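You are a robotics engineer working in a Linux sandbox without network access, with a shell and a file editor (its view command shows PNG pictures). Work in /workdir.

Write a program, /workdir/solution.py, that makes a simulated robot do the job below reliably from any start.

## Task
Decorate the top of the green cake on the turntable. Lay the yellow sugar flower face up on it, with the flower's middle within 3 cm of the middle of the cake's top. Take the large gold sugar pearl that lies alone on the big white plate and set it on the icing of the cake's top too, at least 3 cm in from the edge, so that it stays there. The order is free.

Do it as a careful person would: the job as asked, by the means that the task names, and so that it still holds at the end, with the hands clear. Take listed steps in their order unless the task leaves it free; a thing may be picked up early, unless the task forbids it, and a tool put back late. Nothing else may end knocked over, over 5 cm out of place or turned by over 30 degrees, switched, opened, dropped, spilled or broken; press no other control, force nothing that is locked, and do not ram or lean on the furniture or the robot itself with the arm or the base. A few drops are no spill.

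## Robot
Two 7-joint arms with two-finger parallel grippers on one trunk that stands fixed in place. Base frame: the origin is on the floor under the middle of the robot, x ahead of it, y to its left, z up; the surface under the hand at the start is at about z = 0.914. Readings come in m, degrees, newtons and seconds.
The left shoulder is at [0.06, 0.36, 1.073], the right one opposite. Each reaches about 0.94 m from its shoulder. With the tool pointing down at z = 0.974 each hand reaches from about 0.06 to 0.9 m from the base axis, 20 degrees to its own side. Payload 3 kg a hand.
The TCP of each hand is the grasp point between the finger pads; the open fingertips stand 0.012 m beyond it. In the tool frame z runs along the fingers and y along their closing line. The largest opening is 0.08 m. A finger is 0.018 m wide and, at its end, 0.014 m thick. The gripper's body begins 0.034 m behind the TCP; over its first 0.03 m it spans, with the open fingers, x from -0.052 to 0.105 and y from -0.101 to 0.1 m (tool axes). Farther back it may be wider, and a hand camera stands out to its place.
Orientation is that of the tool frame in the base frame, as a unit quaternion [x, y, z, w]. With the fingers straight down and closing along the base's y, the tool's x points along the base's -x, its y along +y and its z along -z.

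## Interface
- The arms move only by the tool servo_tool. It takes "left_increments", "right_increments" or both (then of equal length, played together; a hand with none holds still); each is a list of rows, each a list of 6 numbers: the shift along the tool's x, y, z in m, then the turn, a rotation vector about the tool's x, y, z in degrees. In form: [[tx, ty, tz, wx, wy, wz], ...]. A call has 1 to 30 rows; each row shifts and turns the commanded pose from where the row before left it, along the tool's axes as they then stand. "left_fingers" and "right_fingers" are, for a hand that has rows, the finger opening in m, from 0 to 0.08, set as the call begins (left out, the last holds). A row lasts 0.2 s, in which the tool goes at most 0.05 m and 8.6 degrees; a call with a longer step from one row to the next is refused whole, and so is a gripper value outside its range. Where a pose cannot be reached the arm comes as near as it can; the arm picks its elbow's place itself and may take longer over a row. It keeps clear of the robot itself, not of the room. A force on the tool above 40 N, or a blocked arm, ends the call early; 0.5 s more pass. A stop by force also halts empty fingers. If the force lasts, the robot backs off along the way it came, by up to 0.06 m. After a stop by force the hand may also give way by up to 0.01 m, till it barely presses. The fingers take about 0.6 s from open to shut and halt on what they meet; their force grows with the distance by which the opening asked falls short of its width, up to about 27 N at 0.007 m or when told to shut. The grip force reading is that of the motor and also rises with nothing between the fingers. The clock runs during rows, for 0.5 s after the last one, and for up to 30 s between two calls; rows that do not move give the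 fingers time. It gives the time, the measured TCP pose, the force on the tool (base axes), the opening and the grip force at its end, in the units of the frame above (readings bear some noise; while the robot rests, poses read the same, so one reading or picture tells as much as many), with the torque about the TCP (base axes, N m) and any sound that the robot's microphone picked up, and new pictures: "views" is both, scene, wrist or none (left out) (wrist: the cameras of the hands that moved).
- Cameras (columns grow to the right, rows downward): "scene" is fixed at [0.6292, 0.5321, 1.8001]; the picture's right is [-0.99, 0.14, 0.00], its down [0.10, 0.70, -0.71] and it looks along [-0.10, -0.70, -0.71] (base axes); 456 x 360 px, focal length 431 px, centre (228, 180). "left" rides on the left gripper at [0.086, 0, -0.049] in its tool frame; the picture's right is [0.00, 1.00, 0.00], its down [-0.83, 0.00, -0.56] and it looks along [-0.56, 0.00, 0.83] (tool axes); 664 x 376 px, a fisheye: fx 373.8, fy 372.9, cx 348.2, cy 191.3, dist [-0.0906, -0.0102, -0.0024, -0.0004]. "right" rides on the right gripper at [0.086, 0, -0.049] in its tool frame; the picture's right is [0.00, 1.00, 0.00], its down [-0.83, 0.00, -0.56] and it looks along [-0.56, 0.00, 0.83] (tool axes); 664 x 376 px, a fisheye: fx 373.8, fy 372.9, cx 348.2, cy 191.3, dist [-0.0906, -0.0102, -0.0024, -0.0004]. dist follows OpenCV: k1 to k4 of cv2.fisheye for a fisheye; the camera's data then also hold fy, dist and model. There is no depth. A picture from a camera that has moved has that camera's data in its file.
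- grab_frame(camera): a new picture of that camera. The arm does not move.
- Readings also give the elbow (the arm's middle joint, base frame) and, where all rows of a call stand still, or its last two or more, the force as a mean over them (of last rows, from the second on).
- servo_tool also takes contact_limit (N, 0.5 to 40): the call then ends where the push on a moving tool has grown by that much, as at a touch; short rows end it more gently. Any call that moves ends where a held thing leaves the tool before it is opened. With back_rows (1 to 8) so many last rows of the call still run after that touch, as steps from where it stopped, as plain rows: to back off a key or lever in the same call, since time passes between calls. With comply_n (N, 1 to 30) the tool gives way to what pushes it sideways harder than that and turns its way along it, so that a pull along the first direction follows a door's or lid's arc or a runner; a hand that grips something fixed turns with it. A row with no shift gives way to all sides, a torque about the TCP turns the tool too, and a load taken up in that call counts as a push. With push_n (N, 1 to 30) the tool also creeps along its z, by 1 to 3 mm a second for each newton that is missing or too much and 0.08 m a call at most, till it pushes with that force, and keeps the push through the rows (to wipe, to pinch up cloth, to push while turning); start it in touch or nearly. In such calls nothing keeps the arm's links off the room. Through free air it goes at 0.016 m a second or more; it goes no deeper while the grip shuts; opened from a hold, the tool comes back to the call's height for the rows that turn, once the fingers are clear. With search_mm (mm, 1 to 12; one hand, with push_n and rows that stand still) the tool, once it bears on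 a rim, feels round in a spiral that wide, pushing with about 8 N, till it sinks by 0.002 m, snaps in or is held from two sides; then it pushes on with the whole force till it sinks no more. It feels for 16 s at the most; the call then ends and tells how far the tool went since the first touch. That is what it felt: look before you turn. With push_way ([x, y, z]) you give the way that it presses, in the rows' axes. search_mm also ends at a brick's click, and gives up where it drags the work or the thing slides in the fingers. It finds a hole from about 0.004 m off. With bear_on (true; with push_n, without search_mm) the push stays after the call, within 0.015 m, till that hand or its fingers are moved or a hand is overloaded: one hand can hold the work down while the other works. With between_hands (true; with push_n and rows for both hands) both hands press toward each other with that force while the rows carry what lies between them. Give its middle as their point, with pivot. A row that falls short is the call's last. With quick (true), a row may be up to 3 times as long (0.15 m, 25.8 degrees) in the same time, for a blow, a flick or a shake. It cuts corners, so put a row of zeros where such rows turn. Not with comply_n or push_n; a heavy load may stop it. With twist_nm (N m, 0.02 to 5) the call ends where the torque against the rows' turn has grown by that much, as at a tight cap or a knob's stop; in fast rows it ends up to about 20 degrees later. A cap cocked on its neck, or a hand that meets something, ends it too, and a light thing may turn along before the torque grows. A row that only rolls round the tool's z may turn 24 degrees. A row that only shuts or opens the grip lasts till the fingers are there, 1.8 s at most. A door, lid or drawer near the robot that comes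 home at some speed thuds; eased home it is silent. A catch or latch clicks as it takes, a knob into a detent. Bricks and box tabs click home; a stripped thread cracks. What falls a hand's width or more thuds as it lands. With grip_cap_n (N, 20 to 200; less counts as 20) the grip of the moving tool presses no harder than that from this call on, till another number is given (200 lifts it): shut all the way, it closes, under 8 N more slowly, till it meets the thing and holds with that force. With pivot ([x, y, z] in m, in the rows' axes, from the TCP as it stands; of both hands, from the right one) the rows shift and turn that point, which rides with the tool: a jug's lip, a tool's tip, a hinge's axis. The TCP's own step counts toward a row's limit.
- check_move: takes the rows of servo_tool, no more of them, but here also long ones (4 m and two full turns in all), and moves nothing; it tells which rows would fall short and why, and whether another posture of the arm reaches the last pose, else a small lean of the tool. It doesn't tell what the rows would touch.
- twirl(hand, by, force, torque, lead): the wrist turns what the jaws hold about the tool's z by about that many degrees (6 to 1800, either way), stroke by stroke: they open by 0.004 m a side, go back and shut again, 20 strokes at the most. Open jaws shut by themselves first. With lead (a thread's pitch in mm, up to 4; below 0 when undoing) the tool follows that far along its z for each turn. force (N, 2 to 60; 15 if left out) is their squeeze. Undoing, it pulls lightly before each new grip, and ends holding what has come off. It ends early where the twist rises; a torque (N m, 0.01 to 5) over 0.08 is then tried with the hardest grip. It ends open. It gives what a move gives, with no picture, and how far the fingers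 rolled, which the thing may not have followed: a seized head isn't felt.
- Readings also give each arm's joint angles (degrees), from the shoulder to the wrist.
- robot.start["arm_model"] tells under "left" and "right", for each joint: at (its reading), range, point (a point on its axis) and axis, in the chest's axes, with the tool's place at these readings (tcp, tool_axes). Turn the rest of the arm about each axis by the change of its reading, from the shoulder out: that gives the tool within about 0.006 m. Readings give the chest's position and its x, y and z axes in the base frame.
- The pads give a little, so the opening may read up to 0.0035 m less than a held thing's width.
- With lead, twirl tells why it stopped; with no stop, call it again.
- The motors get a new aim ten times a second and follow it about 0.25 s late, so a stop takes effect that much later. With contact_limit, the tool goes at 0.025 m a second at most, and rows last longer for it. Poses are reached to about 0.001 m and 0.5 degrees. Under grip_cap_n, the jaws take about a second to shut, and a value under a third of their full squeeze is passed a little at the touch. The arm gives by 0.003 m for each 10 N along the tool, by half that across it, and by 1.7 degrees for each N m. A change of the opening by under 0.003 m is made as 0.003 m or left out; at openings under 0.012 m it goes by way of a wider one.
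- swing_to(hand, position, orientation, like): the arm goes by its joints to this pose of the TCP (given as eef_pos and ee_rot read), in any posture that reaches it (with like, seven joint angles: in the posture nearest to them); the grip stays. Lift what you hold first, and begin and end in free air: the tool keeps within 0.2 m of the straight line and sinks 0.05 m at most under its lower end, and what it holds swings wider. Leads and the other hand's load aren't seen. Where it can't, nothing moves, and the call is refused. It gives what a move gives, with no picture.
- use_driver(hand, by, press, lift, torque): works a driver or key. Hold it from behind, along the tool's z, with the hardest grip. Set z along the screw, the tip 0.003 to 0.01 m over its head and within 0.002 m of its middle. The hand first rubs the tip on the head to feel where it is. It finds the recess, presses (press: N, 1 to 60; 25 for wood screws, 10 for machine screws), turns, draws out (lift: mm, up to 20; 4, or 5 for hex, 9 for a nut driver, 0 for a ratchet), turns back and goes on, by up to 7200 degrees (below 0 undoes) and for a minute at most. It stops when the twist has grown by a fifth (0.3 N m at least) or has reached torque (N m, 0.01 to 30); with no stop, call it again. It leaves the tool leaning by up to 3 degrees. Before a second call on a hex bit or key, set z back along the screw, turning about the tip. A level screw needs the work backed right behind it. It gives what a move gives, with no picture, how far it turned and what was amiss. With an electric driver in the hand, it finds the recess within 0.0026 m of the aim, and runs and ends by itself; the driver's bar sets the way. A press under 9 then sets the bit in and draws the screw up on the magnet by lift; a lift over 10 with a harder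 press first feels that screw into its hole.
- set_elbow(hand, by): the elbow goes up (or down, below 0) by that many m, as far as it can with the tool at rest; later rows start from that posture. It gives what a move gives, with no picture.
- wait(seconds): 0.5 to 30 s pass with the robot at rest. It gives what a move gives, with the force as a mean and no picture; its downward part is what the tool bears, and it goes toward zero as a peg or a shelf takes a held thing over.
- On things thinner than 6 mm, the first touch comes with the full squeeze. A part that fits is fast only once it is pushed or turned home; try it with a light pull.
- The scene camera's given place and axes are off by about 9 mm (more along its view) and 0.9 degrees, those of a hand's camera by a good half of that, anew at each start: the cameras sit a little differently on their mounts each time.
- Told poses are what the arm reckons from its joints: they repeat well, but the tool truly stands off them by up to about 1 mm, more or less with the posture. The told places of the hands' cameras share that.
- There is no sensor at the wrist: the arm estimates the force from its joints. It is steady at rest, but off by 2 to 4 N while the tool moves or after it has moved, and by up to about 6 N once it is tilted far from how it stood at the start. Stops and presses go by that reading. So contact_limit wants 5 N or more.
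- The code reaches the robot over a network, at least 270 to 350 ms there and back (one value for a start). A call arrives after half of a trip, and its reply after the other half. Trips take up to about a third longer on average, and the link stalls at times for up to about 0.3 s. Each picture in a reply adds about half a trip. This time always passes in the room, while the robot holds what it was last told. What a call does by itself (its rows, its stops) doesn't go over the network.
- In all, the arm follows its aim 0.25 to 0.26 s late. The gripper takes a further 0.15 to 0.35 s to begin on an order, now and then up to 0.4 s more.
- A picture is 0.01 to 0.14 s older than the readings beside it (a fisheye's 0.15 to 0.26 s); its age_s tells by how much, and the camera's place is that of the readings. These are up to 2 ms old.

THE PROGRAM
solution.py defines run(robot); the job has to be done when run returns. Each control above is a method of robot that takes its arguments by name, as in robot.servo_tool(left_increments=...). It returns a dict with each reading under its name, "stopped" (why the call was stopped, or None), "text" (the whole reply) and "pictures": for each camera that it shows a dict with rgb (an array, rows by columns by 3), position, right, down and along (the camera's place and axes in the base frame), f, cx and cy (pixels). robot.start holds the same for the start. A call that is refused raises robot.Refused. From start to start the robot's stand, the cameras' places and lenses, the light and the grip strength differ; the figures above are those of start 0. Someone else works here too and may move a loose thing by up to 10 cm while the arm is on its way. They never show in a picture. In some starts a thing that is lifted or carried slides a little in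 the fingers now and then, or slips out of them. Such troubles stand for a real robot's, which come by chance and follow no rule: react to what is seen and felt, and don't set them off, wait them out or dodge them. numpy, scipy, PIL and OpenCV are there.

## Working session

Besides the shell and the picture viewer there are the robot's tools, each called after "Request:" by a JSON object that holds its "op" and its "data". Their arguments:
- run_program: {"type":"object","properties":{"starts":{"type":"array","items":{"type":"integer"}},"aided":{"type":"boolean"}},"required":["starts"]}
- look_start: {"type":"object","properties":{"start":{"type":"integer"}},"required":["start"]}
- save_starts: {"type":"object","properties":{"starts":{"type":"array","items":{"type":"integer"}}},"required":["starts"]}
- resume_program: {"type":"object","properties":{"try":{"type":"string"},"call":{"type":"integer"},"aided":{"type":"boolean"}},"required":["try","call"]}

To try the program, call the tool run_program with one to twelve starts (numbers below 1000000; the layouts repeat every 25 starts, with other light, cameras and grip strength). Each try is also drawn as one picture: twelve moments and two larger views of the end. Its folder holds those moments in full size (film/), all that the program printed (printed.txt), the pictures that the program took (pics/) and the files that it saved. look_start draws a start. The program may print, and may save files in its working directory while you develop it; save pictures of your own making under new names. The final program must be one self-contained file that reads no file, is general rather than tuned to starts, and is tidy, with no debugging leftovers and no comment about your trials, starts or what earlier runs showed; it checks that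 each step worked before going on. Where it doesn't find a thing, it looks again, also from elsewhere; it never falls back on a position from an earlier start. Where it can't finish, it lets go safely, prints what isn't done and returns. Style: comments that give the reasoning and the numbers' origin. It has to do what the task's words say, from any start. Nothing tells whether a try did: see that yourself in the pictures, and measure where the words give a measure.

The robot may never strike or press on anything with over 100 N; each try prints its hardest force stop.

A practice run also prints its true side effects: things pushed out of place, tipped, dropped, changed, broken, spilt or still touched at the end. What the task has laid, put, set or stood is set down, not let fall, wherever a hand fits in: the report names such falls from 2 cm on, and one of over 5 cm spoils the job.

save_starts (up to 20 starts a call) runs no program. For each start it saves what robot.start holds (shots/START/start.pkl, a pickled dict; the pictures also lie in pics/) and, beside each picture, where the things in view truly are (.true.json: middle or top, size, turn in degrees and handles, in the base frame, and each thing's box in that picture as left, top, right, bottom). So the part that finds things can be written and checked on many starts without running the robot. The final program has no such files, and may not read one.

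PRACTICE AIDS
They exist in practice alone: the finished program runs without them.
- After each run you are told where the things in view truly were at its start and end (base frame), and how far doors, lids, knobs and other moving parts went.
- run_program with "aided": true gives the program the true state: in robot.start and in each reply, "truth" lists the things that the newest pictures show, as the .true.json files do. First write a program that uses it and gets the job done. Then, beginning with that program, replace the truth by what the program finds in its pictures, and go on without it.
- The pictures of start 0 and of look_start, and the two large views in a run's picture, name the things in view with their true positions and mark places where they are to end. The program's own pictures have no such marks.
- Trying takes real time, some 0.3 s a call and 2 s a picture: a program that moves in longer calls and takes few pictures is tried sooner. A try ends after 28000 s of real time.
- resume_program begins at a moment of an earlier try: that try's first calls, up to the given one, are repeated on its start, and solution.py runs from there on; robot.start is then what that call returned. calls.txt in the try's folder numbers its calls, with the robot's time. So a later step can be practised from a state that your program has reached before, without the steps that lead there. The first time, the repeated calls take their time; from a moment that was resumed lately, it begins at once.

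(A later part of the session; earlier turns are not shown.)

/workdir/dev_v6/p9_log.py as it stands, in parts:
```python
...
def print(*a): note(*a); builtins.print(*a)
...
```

Request:
{"op": "run_program", "data": {"starts": [43,44,45,46,47,48,49,50,51,52,53,54], "aided": false}}

```text
start 43: the program ran to its end; ended at 172 s after 128 calls; force stops 1, the hardest at 40 N; side effects: none; picture: runs/034_start43/film.png
truly, at the start (base frame, m): yellow sugar flower middle [0.54, -0.15, 0.918], turned -90.0 degrees; cake top top [0.835, -0.197, 1.197], turned -90.0 degrees; large gold pearl middle [0.51, 0.06, 0.927], turned -90.0 degrees
truly, at the end (base frame, m): yellow sugar flower middle [0.826, -0.202, 1.201], turned -90.0 degrees; cake top top [0.835, -0.197, 1.197], turned -90.0 degrees; large gold pearl middle [0.798, -0.158, 1.204], turned -123.0 degrees
truly, parts that move: wide black brush bristles turns from 0 (shut) to 55 (open) degrees: 0.4 at the start, 0.4 to 0.4 on the way, 0.4 at the end; turntable platter turns from 0 (shut) to 360 (open) degrees: 0 at the start, 0 to 0.1 on the way, 0 at the end; wooden paint brush bristles turns from 0 (shut) to 55 (open) degrees: 0.3 at the start, 0.3 to 0.3 on the way, 0.3 at the end; top tool cabinet drawer slides from 0 (shut) to 475 (open) mm: 0 at the start, 0 to 0 on the way, 0 at the end; fine red brush bristles turns from 0 (shut) to 55 (open) degrees: 0.3 at the start, 0.3 to 0.3 on the way, 0.3 at the end; third wall cupboard cupboard door turns from 0 (shut) to 94 (open) degrees: 0 at the start, 0 to 0 on the way, 0 at the end
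Done: the flower and the pearl lie on the cake.

start 44: the program ran to its end; ended at 191 s after 147 calls; force stops 0; side effects: none; picture: runs/034_start44/film.png
truly, at the start (base frame, m): yellow sugar flower middle [0.49, -0.15, 0.918], turned -90.0 degrees; cake top top [0.785, -0.196, 1.197], turned -90.0 degrees; large gold pearl middle [0.46, 0.06, 0.927], turned -90.0 degrees
truly, at the end (base frame, m): yellow sugar flower middle [0.773, -0.201, 1.201], turned -90.0 degrees; cake top top [0.785, -0.196, 1.197], turned -90.0 degrees; large gold pearl middle [0.748, -0.157, 1.204], turned -127.0 degrees
truly, parts that move: wide black brush bristles turns from 0 (shut) to 55 (open) degrees: 0.4 at the start, 0.4 to 0.4 on the way, 0.4 at the end; wooden paint brush bristles turns from 0 (shut) to 55 (open) degrees: 0.3 at the start, 0.3 to 0.3 on the way, 0.3 at the end; turntable platter turns from 0 (shut) to 360 (open) degrees: 0 at the start, -0.1 to 0.2 on the way, 0.2 at the end; top tool cabinet drawer slides from 0 (shut) to 475 (open) mm: 0 at the start, 0 to 0 on the way, 0 at the end; fine red brush bristles turns from 0 (shut) to 55 (open) degrees: 0.3 at the start, 0.3 to 0.3 on the way, 0.3 at the end; third wall cupboard cupboard door turns from 0 (shut) to 94 (open) degrees: 0 at the start, 0 to 0 on the way, 0 at the end
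Setback: the flower is no longer where it was.
Done: the flower and the pearl lie on the cake.

start 45: the program ran to its end; ended at 182 s after 143 calls; force stops 0; side effects: none; picture: runs/034_start45/film.png
truly, at the start (base frame, m): yellow sugar flower middle [0.49, -0.1, 0.918], turned -90.0 degrees; cake top top [0.785, -0.147, 1.197], turned -90.0 degrees; large gold pearl middle [0.46, 0.11, 0.927], turned -90.0 degrees; green cake middle [0.785, -0.147, 1.122], turned -90.0 degrees
truly, at the end (base frame, m): yellow sugar flower middle [0.775, -0.153, 1.201], turned -126.0 degrees; cake top top [0.785, -0.147, 1.197], turned -90.0 degrees; large gold pearl middle [0.748, -0.107, 1.204], turned -130.0 degrees; green cake middle [0.785, -0.147, 1.122], turned -90.0 degrees; top tool cabinet drawer middle [0.502, 0.485, 0.779], slid to 0.0 (shut 0.0, open 0.475)
truly, parts that move: top tool cabinet drawer slides from 0 (shut) to 475 (open) mm: 0 at the start, 0 to 0 on the way, 0 at the end; wide black brush bristles turns from 0 (shut) to 55 (open) degrees: 0.4 at the start, 0.4 to 0.4 on the way, 0.4 at the end; wooden paint brush bristles turns from 0 (shut) to 55 (open) degrees: 0.3 at the start, 0.3 to 0.3 on the way, 0.3 at the end; turntable platter turns from 0 (shut) to 360 (open) degrees: 0 at the start, -0.1 to 0 on the way, -0.1 at the end; fine red brush bristles turns from 0 (shut) to 55 (open) degrees: 0.3 at the start, 0.3 to 0.3 on the way, 0.3 at the end; third wall cupboard cupboard door turns from 0 (shut) to 94 (open) degrees: 0 at the start, 0 to 0 on the way, 0 at the end
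Setback: the flower is no longer where it was.
Done: the flower and the pearl lie on the cake.

start 46: the program ran to its end; ended at 196 s after 147 calls; force stops 0; side effects: none; picture: runs/034_start46/film.png
truly, at the start (base frame, m): yellow sugar flower middle [0.49, -0.15, 0.918], turned -90.0 degrees; cake top top [0.785, -0.197, 1.197], turned -90.0 degrees; large gold pearl middle [0.46, 0.06, 0.927], turned -90.0 degrees
truly, at the end (base frame, m): yellow sugar flower middle [0.776, -0.2, 1.201], turned -126.0 degrees; cake top top [0.785, -0.197, 1.197], turned -90.0 degrees; large gold pearl middle [0.749, -0.156, 1.204], turned -126.0 degrees
truly, parts that move: wide black brush bristles turns from 0 (shut) to 55 (open) degrees: 0.4 at the start, 0.4 to 0.4 on the way, 0.4 at the end; turntable platter turns from 0 (shut) to 360 (open) degrees: 0 at the start, -0.8 to 0 on the way, -0.5 at the end; wooden paint brush bristles turns from 0 (shut) to 55 (open) degrees: 0.3 at the start, 0.3 to 0.3 on the way, 0.3 at the end; top tool cabinet drawer slides from 0 (shut) to 475 (open) mm: 0 at the start, 0 to 0 on the way, 0 at the end; fine red brush bristles turns from 0 (shut) to 55 (open) degrees: 0.3 at the start, 0.3 to 0.3 on the way, 0.3 at the end; third wall cupboard cupboard door turns from 0 (shut) to 94 (open) degrees: 0 at the start, 0 to 0 on the way, 0 at the end; left base cupboard door turns from 0 (shut) to 108 (open) degrees: 0 at the start, 0 to 0 on the way, 0 at the end
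Setback: the flower is no longer where it was.
Done: the flower and the pearl lie on the cake.

start 47: the program ran to its end; ended at 190 s after 153 calls; force stops 0; side effects: none; picture: runs/034_start47/film.png
truly, at the start (base frame, m): yellow sugar flower middle [0.54, -0.05, 0.918], turned -90.0 degrees; cake top top [0.835, -0.096, 1.197], turned -90.0 degrees
truly, at the end (base frame, m): yellow sugar flower middle [0.822, -0.099, 1.201], turned -90.0 degrees; cake top top [0.835, -0.096, 1.197], turned -90.0 degrees; large gold pearl middle [0.796, -0.055, 1.204], turned -128.0 degrees; top tool cabinet drawer middle [0.552, 0.535, 0.779], slid to 0.0 (shut 0.0, open 0.475); wide black brush middle [0.614, 0.389, 0.919], turned -86.0 degrees
truly, parts that move: top tool cabinet drawer slides from 0 (shut) to 475 (open) mm: 0 at the start, 0 to 0 on the way, 0 at the end; wide black brush bristles turns from 0 (shut) to 55 (open) degrees: 0.4 at the start, 0.4 to 0.4 on the way, 0.4 at the end; turntable platter turns from 0 (shut) to 360 (open) degrees: 0 at the start, -0.4 to 0.3 on the way, -0.4 at the end; wooden paint brush bristles turns from 0 (shut) to 55 (open) degrees: 0.3 at the start, 0.3 to 0.3 on the way, 0.3 at the end; fine red brush bristles turns from 0 (shut) to 55 (open) degrees: 0.3 at the start, 0.3 to 0.3 on the way, 0.3 at the end; third wall cupboard cupboard door turns from 0 (shut) to 94 (open) degrees: 0 at the start, 0 to 0 on the way, 0 at the end
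Setback: the flower is no longer where it was.
Done: the flower and the pearl lie on the cake.

start 48: the program ran to its end; ended at 171 s after 132 calls; force stops 0; side effects: none; picture: runs/034_start48/film.png
truly, at the start (base frame, m): yellow sugar flower middle [0.49, -0.15, 0.918], turned -90.0 degrees; cake top top [0.785, -0.196, 1.197], turned -90.0 degrees; large gold pearl middle [0.46, 0.06, 0.927], turned -90.0 degrees
truly, at the end (base frame, m): yellow sugar flower middle [0.775, -0.2, 1.201], turned -90.0 degrees; cake top top [0.785, -0.196, 1.197], turned -90.0 degrees
truly, parts that move: wide black brush bristles turns from 0 (shut) to 55 (open) degrees: 0.4 at the start, 0.4 to 0.4 on the way, 0.4 at the end; turntable platter turns from 0 (shut) to 360 (open) degrees: 0 at the start, 0 to 0.7 on the way, -0 at the end; wooden paint brush bristles turns from 0 (shut) to 55 (open) degrees: 0.3 at the start, 0.3 to 0.3 on the way, 0.3 at the end; top tool cabinet drawer slides from 0 (shut) to 475 (open) mm: 0 at the start, 0 to 0 on the way, 0 at the end; fine red brush bristles turns from 0 (shut) to 55 (open) degrees: 0.3 at the start, 0.3 to 0.3 on the way, 0.3 at the end; third wall cupboard cupboard door turns from 0 (shut) to 94 (open) degrees: 0 at the start, 0 to 0 on the way, 0 at the end
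Done: the flower and the pearl lie on the cake.

start 49: the program ran to its end; ended at 174 s after 134 calls; force stops 0; side effects: none; picture: runs/034_start49/film.png
truly, at the start (base frame, m): yellow sugar flower middle [0.49, -0.15, 0.918], turned -90.0 degrees; cake top top [0.785, -0.196, 1.197], turned -90.0 degrees; large gold pearl middle [0.46, 0.06, 0.927], turned -90.0 degrees
truly, at the end (base frame, m): yellow sugar flower middle [0.775, -0.201, 1.201], turned -125.0 degrees; cake top top [0.785, -0.196, 1.197], turned -91.0 degrees
truly, parts that move: wide black brush bristles turns from 0 (shut) to 55 (open) degrees: 0.4 at the start, 0.4 to 0.4 on the way, 0.4 at the end; wooden paint brush bristles turns from 0 (shut) to 55 (open) degrees: 0.3 at the start, 0.3 to 0.3 on the way, 0.3 at the end; turntable platter turns from 0 (shut) to 360 (open) degrees: 0 at the start, -1.4 to 0.3 on the way, -1.4 at the end; top tool cabinet drawer slides from 0 (shut) to 475 (open) mm: 0 at the start, 0 to 0 on the way, 0 at the end; fine red brush bristles turns from 0 (shut) to 55 (open) degrees: 0.3 at the start, 0.3 to 0.3 on the way, 0.3 at the end; third wall cupboard cupboard door turns from 0 (shut) to 94 (open) degrees: 0 at the start, 0 to 0 on the way, 0 at the end
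Done: the flower and the pearl lie on the cake.

start 50: the program ran to its end; ended at 188 s after 138 calls; force stops 0; side effects: none; picture: runs/034_start50/film.png
truly, at the start (base frame, m): yellow sugar flower middle [0.54, -0.1, 0.918], turned -90.0 degrees; cake top top [0.835, -0.146, 1.197], turned -90.0 degrees; large gold pearl middle [0.51, 0.11, 0.927], turned -90.0 degrees
truly, at the end (base frame, m): yellow sugar flower middle [0.823, -0.152, 1.201], turned -126.0 degrees; cake top top [0.835, -0.146, 1.197], turned -90.0 degrees; large gold pearl middle [0.797, -0.107, 1.204], turned -126.0 degrees
truly, parts that move: wide black brush bristles turns from 0 (shut) to 55 (open) degrees: 0.4 at the start, 0.4 to 0.4 on the way, 0.4 at the end; wooden paint brush bristles turns from 0 (shut) to 55 (open) degrees: 0.3 at the start, 0.3 to 0.3 on the way, 0.3 at the end; turntable platter turns from 0 (shut) to 360 (open) degrees: 0 at the start, -0.1 to 0.1 on the way, 0.1 at the end; top tool cabinet drawer slides from 0 (shut) to 475 (open) mm: 0 at the start, 0 to 0 on the way, 0 at the end; fine red brush bristles turns from 0 (shut) to 55 (open) degrees: 0.3 at the start, 0.3 to 0.3 on the way, 0.3 at the end; third wall cupboard cupboard door turns from 0 (shut) to 94 (open) degrees: 0 at the start, 0 to 0 on the way, 0 at the end
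Done: the flower and the pearl lie on the cake.

start 51: the program ran to its end; ended at 175 s after 131 calls; force stops 0; side effects: none; picture: runs/034_start51/film.png
truly, at the start (base frame, m): yellow sugar flower middle [0.49, -0.1, 0.918], turned -90.0 degrees; cake top top [0.785, -0.146, 1.197], turned -90.0 degrees; large gold pearl middle [0.46, 0.11, 0.927], turned -90.0 degrees
truly, at the end (base frame, m): yellow sugar flower middle [0.773, -0.151, 1.201], turned -126.0 degrees; cake top top [0.785, -0.146, 1.197], turned -90.0 degrees; large gold pearl middle [0.746, -0.107, 1.204], turned -129.0 degrees; top tool cabinet drawer middle [0.502, 0.485, 0.779], slid to 0.0 (shut 0.0, open 0.475)
truly, parts that move: top tool cabinet drawer slides from 0 (shut) to 475 (open) mm: 0 at the start, 0 to 0 on the way, 0 at the end; wide black brush bristles turns from 0 (shut) to 55 (open) degrees: 0.4 at the start, 0.4 to 0.4 on the way, 0.4 at the end; wooden paint brush bristles turns from 0 (shut) to 55 (open) degrees: 0.3 at the start, 0.3 to 0.3 on the way, 0.3 at the end; turntable platter turns from 0 (shut) to 360 (open) degrees: 0 at the start, 0 to 0 on the way, 0 at the end; fine red brush bristles turns from 0 (shut) to 55 (open) degrees: 0.3 at the start, 0.3 to 0.3 on the way, 0.3 at the end; third wall cupboard cupboard door turns from 0 (shut) to 94 (open) degrees: 0 at the start, 0 to 0 on the way, 0 at the end
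Done: the flower and the pearl lie on the cake.

start 52: the program ran to its end; ended at 175 s after 129 calls; force stops 0; side effects: none; picture: runs/034_start52/film.png
truly, at the start (base frame, m): yellow sugar flower middle [0.54, -0.05, 0.918], turned -90.0 degrees; cake top top [0.835, -0.097, 1.197], turned -90.0 degrees; large gold pearl middle [0.51, 0.16, 0.927], turned -90.0 degrees
truly, at the end (base frame, m): yellow sugar flower middle [0.826, -0.101, 1.201], turned -127.0 degrees; cake top top [0.835, -0.096, 1.197], turned -89.0 degrees; top tool cabinet drawer middle [0.552, 0.535, 0.779], slid to 0.0 (shut 0.0, open 0.475); wide black brush middle [0.614, 0.388, 0.919], turned -86.0 degrees
truly, parts that move: top tool cabinet drawer slides from 0 (shut) to 475 (open) mm: 0 at the start, 0 to 0 on the way, 0 at the end; wide black brush bristles turns from 0 (shut) to 55 (open) degrees: 0.4 at the start, 0.4 to 0.4 on the way, 0.4 at the end; turntable platter turns from 0 (shut) to 360 (open) degrees: 0 at the start, 0 to 0.9 on the way, 0.9 at the end; fine red brush bristles turns from 0 (shut) to 55 (open) degrees: 0.3 at the start, 0.3 to 0.3 on the way, 0.3 at the end; wooden paint brush bristles turns from 0 (shut) to 55 (open) degrees: 0.3 at the start, 0.3 to 0.3 on the way, 0.3 at the end; third wall cupboard cupboard door turns from 0 (shut) to 94 (open) degrees: 0 at the start, 0 to 0 on the way, 0 at the end
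Done: the flower and the pearl lie on the cake.

start 53: the program ran to its end; ended at 160 s after 123 calls; force stops 0; side effects: none; picture: runs/034_start53/film.png
truly, at the start (base frame, m): yellow sugar flower middle [0.54, -0.1, 0.918], turned -90.0 degrees; cake top top [0.835, -0.147, 1.197], turned -90.0 degrees
truly, at the end (base frame, m): yellow sugar flower middle [0.827, -0.152, 1.201], turned -125.0 degrees; cake top top [0.835, -0.147, 1.197], turned -90.0 degrees
truly, parts that move: wide black brush bristles turns from 0 (shut) to 55 (open) degrees: 0.4 at the start, 0.4 to 0.4 on the way, 0.4 at the end; turntable platter turns from 0 (shut) to 360 (open) degrees: 0 at the start, -0.1 to 0.1 on the way, 0 at the end; wooden paint brush bristles turns from 0 (shut) to 55 (open) degrees: 0.3 at the start, 0.3 to 0.3 on the way, 0.3 at the end; fine red brush bristles turns from 0 (shut) to 55 (open) degrees: 0.3 at the start, 0.3 to 0.3 on the way, 0.3 at the end; top tool cabinet drawer slides from 0 (shut) to 475 (open) mm: 0 at the start, 0 to 0 on the way, 0 at the end; third wall cupboard cupboard door turns from 0 (shut) to 94 (open) degrees: 0 at the start, 0 to 0 on the way, 0 at the end
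Done: the flower and the pearl lie on the cake.

start 54: the program ran to its end; ended at 157 s after 122 calls; force stops 0; side effects: none; picture: runs/034_start54/film.png
truly, at the start (base frame, m): yellow sugar flower middle [0.49, -0.1, 0.918], turned -90.0 degrees; cake top top [0.785, -0.146, 1.197], turned -90.0 degrees; large gold pearl middle [0.46, 0.11, 0.927], turned -90.0 degrees
truly, at the end (base frame, m): yellow sugar flower middle [0.775, -0.151, 1.201], turned -126.0 degrees; cake top top [0.785, -0.146, 1.197], turned -91.0 degrees; large gold pearl middle [0.75, -0.107, 1.204], turned -129.0 degrees; top tool cabinet drawer middle [0.502, 0.485, 0.779], slid to 0.0 (shut 0.0, open 0.475)
truly, parts that move: top tool cabinet drawer slides from 0 (shut) to 475 (open) mm: 0 at the start, 0 to 0 on the way, 0 at the end; wide black brush bristles turns from 0 (shut) to 55 (open) degrees: 0.4 at the start, 0.4 to 0.4 on the way, 0.4 at the end; turntable platter turns from 0 (shut) to 360 (open) degrees: 0 at the start, -1.1 to 0 on the way, -1.1 at the end; fine red brush bristles turns from 0 (shut) to 55 (open) degrees: 0.3 at the start, 0.3 to 0.3 on the way, 0.3 at the end; wooden paint brush bristles turns from 0 (shut) to 55 (open) degrees: 0.3 at the start, 0.3 to 0.3 on the way, 0.3 at the end; third wall cupboard cupboard door turns from 0 (shut) to 94 (open) degrees: 0 at the start, 0 to 0 on the way, 0 at the end
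Done: the flower and the pearl lie on the cake.
```

```bash
cd /workdir; cat > dev/ends.py <<'E'
import sys,glob,cv2,numpy as np
ims=[]
for r in sorted(glob.glob(f'runs/{sys.argv[1]}_*')):
    f=sorted(glob.glob(r+'/pics/*_right.png'))[-1]; im=cv2.imread(f)[::-1,::-1]
    im=cv2.resize(np.ascontiguousarray(im[90:310,146:486]),None,fx=1.4,fy=1.4,interpolation=cv2.INTER_CUBIC); cv2.putText(im,r[5:],(5,18),0,0.6,(0,0,255),2); ims.append(im)
ims+=[ims[0]*0]*(-len(ims)%4)
cv2.imwrite('/tmp/a.png',np.vstack([np.hstack(ims[i:i+4]) for i in range(0,len(ims),4)]))
E
python3 dev/ends.py 034; cat runs/034_start43/printed.txt; awk '{d=$2-p; p=$2; printf "%s:%.1f%s ", $1, d, ($4=="servo_tool"?"":substr($4,1,1))}' runs/034_start43/calls.txt; grep -v "servo_tool$\|check_move$\|grab_frame$" runs/034_start43/calls.txt
```

```text
Done: the flower and the pearl lie on the cake.
1:3.8 2:0.4c 3:3.5 4:0.4g 5:0.6c 6:3.1 7:0.3g 8:0.6c 9:2.5 10:0.3g 11:0.6c 12:2.4 13:0.4g 14:0.5c 15:2.7 16:0.4g 17:0.5c 18:2.3 19:0.4g 20:0.5c 21:3.5 22:0.4g 23:0.5c 24:1.9 25:0.4g 26:0.5c 27:3.9 28:0.4g 29:0.5c 30:2.3 31:0.4g 32:0.7c 33:1.7 34:0.3g 35:2.9 36:1.3 37:1.2 38:1.3 39:1.3 40:1.3 41:1.2 42:1.3 43:1.2 44:1.4 45:1.2 46:0.4g 47:1.4 48:1.1 49:1.1 50:1.1 51:1.0 52:2.3 53:2.9 54:3.8 55:0.3g 56:0.6c 57:3.3 58:1.5 59:1.2 60:1.3 61:1.3 62:1.2 63:1.4 64:1.2 65:1.3 66:1.3 67:1.6 68:1.1 69:1.9 70:0.3c 71:1.7 72:0.3g 73:0.6c 74:2.7 75:0.3g 76:0.6c 77:2.1 78:0.4g 79:0.7c 80:1.9 81:0.3g 82:2.9 83:1.2 84:1.4 85:1.2 86:1.3 87:1.3 88:1.3 89:1.3 90:1.3 91:1.3 92:1.3 93:1.2 94:0.4g 95:1.8 96:1.1 97:1.1 98:1.0 99:1.1 100:2.0 101:2.7 102:2.1 103:0.3g 104:0.6c 105:3.4 106:1.5 107:1.2 108:1.3 109:1.3 110:1.2 111:1.3 112:1.2 113:1.3 114:1.2 115:1.3 116:1.3 117:1.3 118:1.6 119:1.1 120:1.9 121:0.3c 122:1.9 123:0.3g 124:3.1w 125:0.3c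 126:1.1 127:0.4g 128:2.8 124 166.9 s wait
```

View /tmp/a.png

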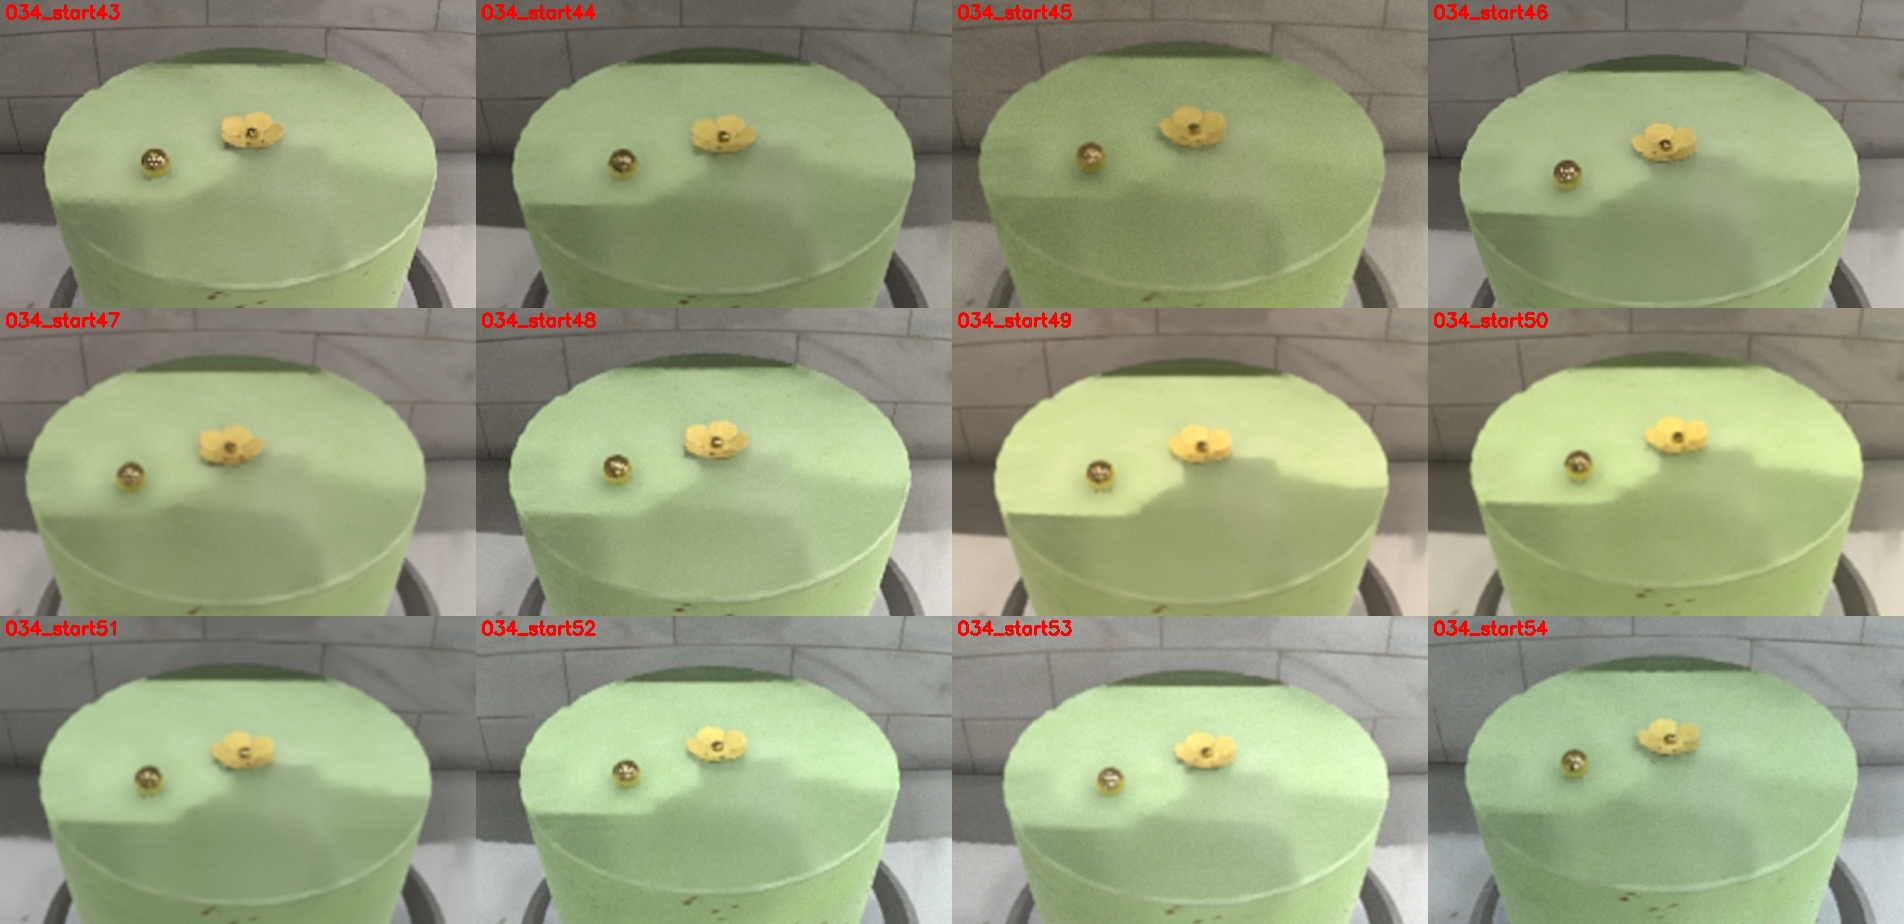

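View /workdir/runs/034_start43/film.png

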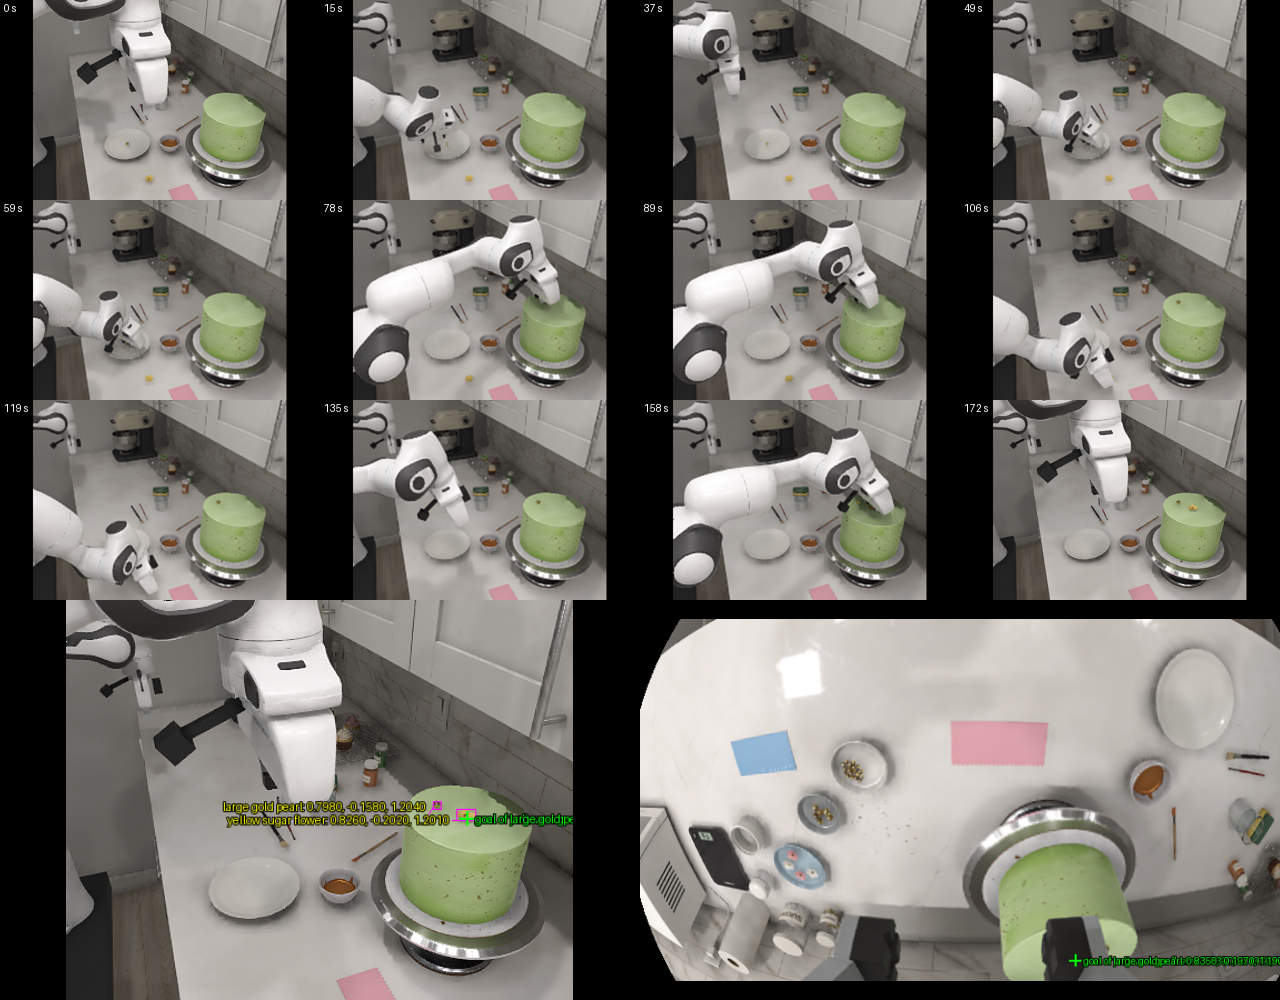

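```bash
cd /workdir; cat > solution.py <<'E'
def run(robot):
    print(robot.start.get("stopped"), {k: v for k, v in robot.start.items() if k.startswith("right_") and "joint" not in k})
E
for s in 44 45 46 48; do awk '{d=$2-p; p=$2; if (g==1 && $1>36 && $1<56) printf "%s:%.1f ", $1, d; g=($4=="grab_frame")}' runs/034_start$s/calls.txt; echo; done
```

```text
47:1.6 
49:1.8 
51:1.7 
48:1.6 
```

Request:
{"op": "resume_program", "data": {"try": "034_start43", "call": 45, "aided": true}}

```text
start 43: the program ran to its end; ended at 59 s after 0 calls; force stops 0; side effects: none; picture: runs/035_start43/film.png
truly, at the start (base frame, m): yellow sugar flower middle [0.54, -0.15, 0.918], turned -90.0 degrees; cake top top [0.835, -0.197, 1.197], turned -90.0 degrees; large gold pearl middle [0.51, 0.06, 0.927], turned -90.0 degrees
truly, at the end (base frame, m): yellow sugar flower middle [0.54, -0.15, 0.918], turned -90.0 degrees; cake top top [0.835, -0.197, 1.197], turned -90.0 degrees; large gold pearl middle [0.51, 0.06, 0.927], turned -90.0 degrees; side plate middle [0.51, 0.06, 0.924], turned -90.0 degrees; wide black brush bristles middle [0.62, 0.199, 0.92], turned to 0.4 degrees (shut 0.0, open 55.0); small paint bowl middle [0.678, -0.021, 0.937], turned -90.0 degrees; wide black brush middle [0.614, 0.288, 0.919], turned -86.0 degrees; fine red brush middle [0.656, 0.298, 0.917], turned -93.0 degrees; wooden paint brush middle [0.841, 0.114, 0.918], turned -156.0 degrees; rinsing glass middle [0.76, 0.3, 0.96], turned -90.0 degrees; pink icing comb middle [0.63, -0.3, 0.915], turned -90.0 degrees; top tool cabinet drawer middle [0.552, 0.435, 0.779], slid to 0.0 (shut 0.0, open 0.475); cake turntable middle [0.831, -0.205, 0.968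], turned -90.0 degrees; cake board middle [0.832, -0.199, 1.045], turned -90.0 degrees; turntable platter middle [0.831, -0.205, 1.037], turned to 0.0 degrees (shut 0.0, open 360.0)
truly, parts that move: wide black brush bristles turns from 0 (shut) to 55 (open) degrees: 0.4 at the start, 0.4 to 0.4 on the way, 0.4 at the end; turntable platter turns from 0 (shut) to 360 (open) degrees: 0 at the start, 0 to 0 on the way, 0 at the end; top tool cabinet drawer slides from 0 (shut) to 475 (open) mm: 0 at the start, 0 to 0 on the way, 0 at the end; third wall cupboard cupboard door turns from 0 (shut) to 94 (open) degrees: 0 at the start, 0 to 0 on the way, 0 at the end
None {'right_eef_pos': [0.5108, 0.06, 0.935], 'right_ee_rot': [-0.283, 0.951, 0.033, 0.118], 'right_ft_force': [0.6, -1.3, -1.2], 'right_wrist_torque': [0.01, 0.04, 0.06], 'right_width': 0.0339, 'right_grasp_force': 0.0, 'right_elbow': [0.1869, -0.2489, 1.3532]}
```

Request:
{"op": "resume_program", "data": {"try": "034_start43", "call": 47, "aided": true}}

```text
start 43: the program ran to its end; ended at 61 s after 0 calls; force stops 0; side effects: big pearl is still touched; picture: runs/036_start43/film.png
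truly, at the start (base frame, m): yellow sugar flower middle [0.54, -0.15, 0.918], turned -90.0 degrees; cake top top [0.835, -0.197, 1.197], turned -90.0 degrees; large gold pearl middle [0.51, 0.06, 0.927], turned -90.0 degrees
truly, at the end (base frame, m): yellow sugar flower middle [0.54, -0.15, 0.918], turned -90.0 degrees; cake top top [0.835, -0.197, 1.197], turned -90.0 degrees; large gold pearl middle [0.51, 0.059, 0.927], turned -90.0 degrees; side plate middle [0.51, 0.06, 0.924], turned -90.0 degrees; wide black brush bristles middle [0.62, 0.199, 0.92], turned to 0.4 degrees (shut 0.0, open 55.0); small paint bowl middle [0.678, -0.021, 0.937], turned -90.0 degrees; wide black brush middle [0.614, 0.288, 0.919], turned -86.0 degrees; wooden paint brush bristles middle [0.762, 0.08, 0.918], turned to 0.3 degrees (shut 0.0, open 55.0); fine red brush middle [0.656, 0.298, 0.917], turned -93.0 degrees; wooden paint brush middle [0.841, 0.114, 0.918], turned -156.0 degrees; rinsing glass middle [0.76, 0.3, 0.96], turned -90.0 degrees; pink icing comb middle [0.63, -0.3, 0.915], turned -90.0 degrees; top tool cabinet drawer middle [0.552, 0.435, 0.779], slid to 0.0 (shut 0.0, open 0.475); cake turntable middle [0.831, -0.205, 0.968], turned -90.0 degrees; cake board middle [0.832, -0.199, 1.045], turned -90.0 degrees; turntable platter middle [0.831, -0.205, 1.037], turned to 0.0 degrees (shut 0.0, open 360.0)
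truly, parts that move: wide black brush bristles turns from 0 (shut) to 55 (open) degrees: 0.4 at the start, 0.4 to 0.4 on the way, 0.4 at the end; wooden paint brush bristles turns from 0 (shut) to 55 (open) degrees: 0.3 at the start, 0.3 to 0.3 on the way, 0.3 at the end; top tool cabinet drawer slides from 0 (shut) to 475 (open) mm: 0 at the start, 0 to 0 on the way, 0 at the end; turntable platter turns from 0 (shut) to 360 (open) degrees: 0 at the start, 0 to 0 on the way, 0 at the end
None {'right_eef_pos': [0.5107, 0.0599, 0.9353], 'right_ee_rot': [-0.283, 0.951, 0.033, 0.118], 'right_ft_force': [0.7, -1.2, -1.2], 'right_mean force': [0.66, -1.3, -1.14], 'right_wrist_torque': [0.0, 0.05, 0.06], 'right_width': 0.0129, 'right_grasp_force': 9.4, 'right_elbow': [0.187, -0.249, 1.353]}
```

```bash
cd /workdir; cp final_v2.py solution.py
```

```text
(no output)
```

```bash
cd /workdir; cat > solution.py <<'E'
def run(robot):
    print(robot.start.get("stopped"), {k: v for k, v in robot.start.items() if k.startswith("right_") and "joint" not in k})
E
for s in 43 44 45 46 47 48 49 50 51 52 53 54; do awk '{d=$2-p; p=$2; if (g==1 && $1>36 && d<2.05 && $4=="servo_tool" ) printf "%s:%.1f ", $1, d; g=($4=="grab_frame")}' runs/034_start$s/calls.txt; echo; done
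```

```text
47:1.4 95:1.8 
47:1.6 88:1.5 113:1.6 
49:1.8 85:1.4 108:1.9 
51:1.7 89:1.6 114:1.9 
48:1.5 94:1.6 119:1.6 
48:1.6 100:1.6 
48:1.6 96:1.9 
49:1.7 104:1.8 
48:1.7 96:1.5 
48:1.7 95:1.6 
48:1.6 91:1.5 
47:1.6 91:1.5 
```

Request:
{"op": "resume_program", "data": {"try": "034_start43", "call": 95, "aided": true}}

```text
start 43: the program ran to its end; ended at 126 s after 0 calls; force stops 0; side effects: flower is still touched; picture: runs/037_start43/film.png
truly, at the start (base frame, m): yellow sugar flower middle [0.54, -0.15, 0.918], turned -90.0 degrees; cake top top [0.835, -0.197, 1.197], turned -90.0 degrees; large gold pearl middle [0.51, 0.06, 0.927], turned -90.0 degrees
truly, at the end (base frame, m): yellow sugar flower middle [0.54, -0.15, 0.918], turned -90.0 degrees; cake top top [0.835, -0.197, 1.197], turned -90.0 degrees; large gold pearl middle [0.798, -0.158, 1.204], turned -123.0 degrees; pink icing comb middle [0.63, -0.3, 0.915], turned -90.0 degrees; small paint bowl middle [0.678, -0.021, 0.937], turned -90.0 degrees; side plate middle [0.51, 0.06, 0.924], turned -90.0 degrees; cake turntable middle [0.831, -0.205, 0.968], turned -90.0 degrees; turntable platter middle [0.831, -0.205, 1.037], turned to 0.0 degrees (shut 0.0, open 360.0); cake board middle [0.832, -0.199, 1.045], turned -90.0 degrees; wooden paint brush bristles middle [0.762, 0.08, 0.918], turned to 0.3 degrees (shut 0.0, open 55.0); green cake middle [0.835, -0.197, 1.122], turned -90.0 degrees; wide black brush bristles middle [0.62, 0.199, 0.92], turned to 0.4 degrees (shut 0.0, open 55.0); wooden paint brush middle [0.841, 0.114, 0.918], turned -156.0 degrees; white pearl dish middle [0.665, -0.54, 0.924], turned -90.0 degrees; wide black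 brush middle [0.614, 0.288, 0.919], turned -86.0 degrees
truly, parts that move: wide black brush bristles turns from 0 (shut) to 55 (open) degrees: 0.4 at the start, 0.4 to 0.4 on the way, 0.4 at the end; wooden paint brush bristles turns from 0 (shut) to 55 (open) degrees: 0.3 at the start, 0.3 to 0.3 on the way, 0.3 at the end; top tool cabinet drawer slides from 0 (shut) to 475 (open) mm: 0 at the start, 0 to 0 on the way, 0 at the end; turntable platter turns from 0 (shut) to 360 (open) degrees: 0 at the start, -0.1 to 0 on the way, 0 at the end; third wall cupboard cupboard door turns from 0 (shut) to 94 (open) degrees: 0 at the start, 0 to 0 on the way, 0 at the end
None {'right_eef_pos': [0.5402, -0.15, 0.9297], 'right_ee_rot': [-0.002, 0.985, 0.0, 0.175], 'right_ft_force': [0.5, -2.1, -0.3], 'right_mean force': [0.42, -2.06, -0.35], 'right_wrist_torque': [0.17, 0.09, -0.06], 'right_width': 0.03, 'right_grasp_force': 4.5, 'right_elbow': [0.157, -0.319, 1.382]}
```

```bash
cd /workdir; cp final_v2.py solution.py
```

```text
(no output)
```

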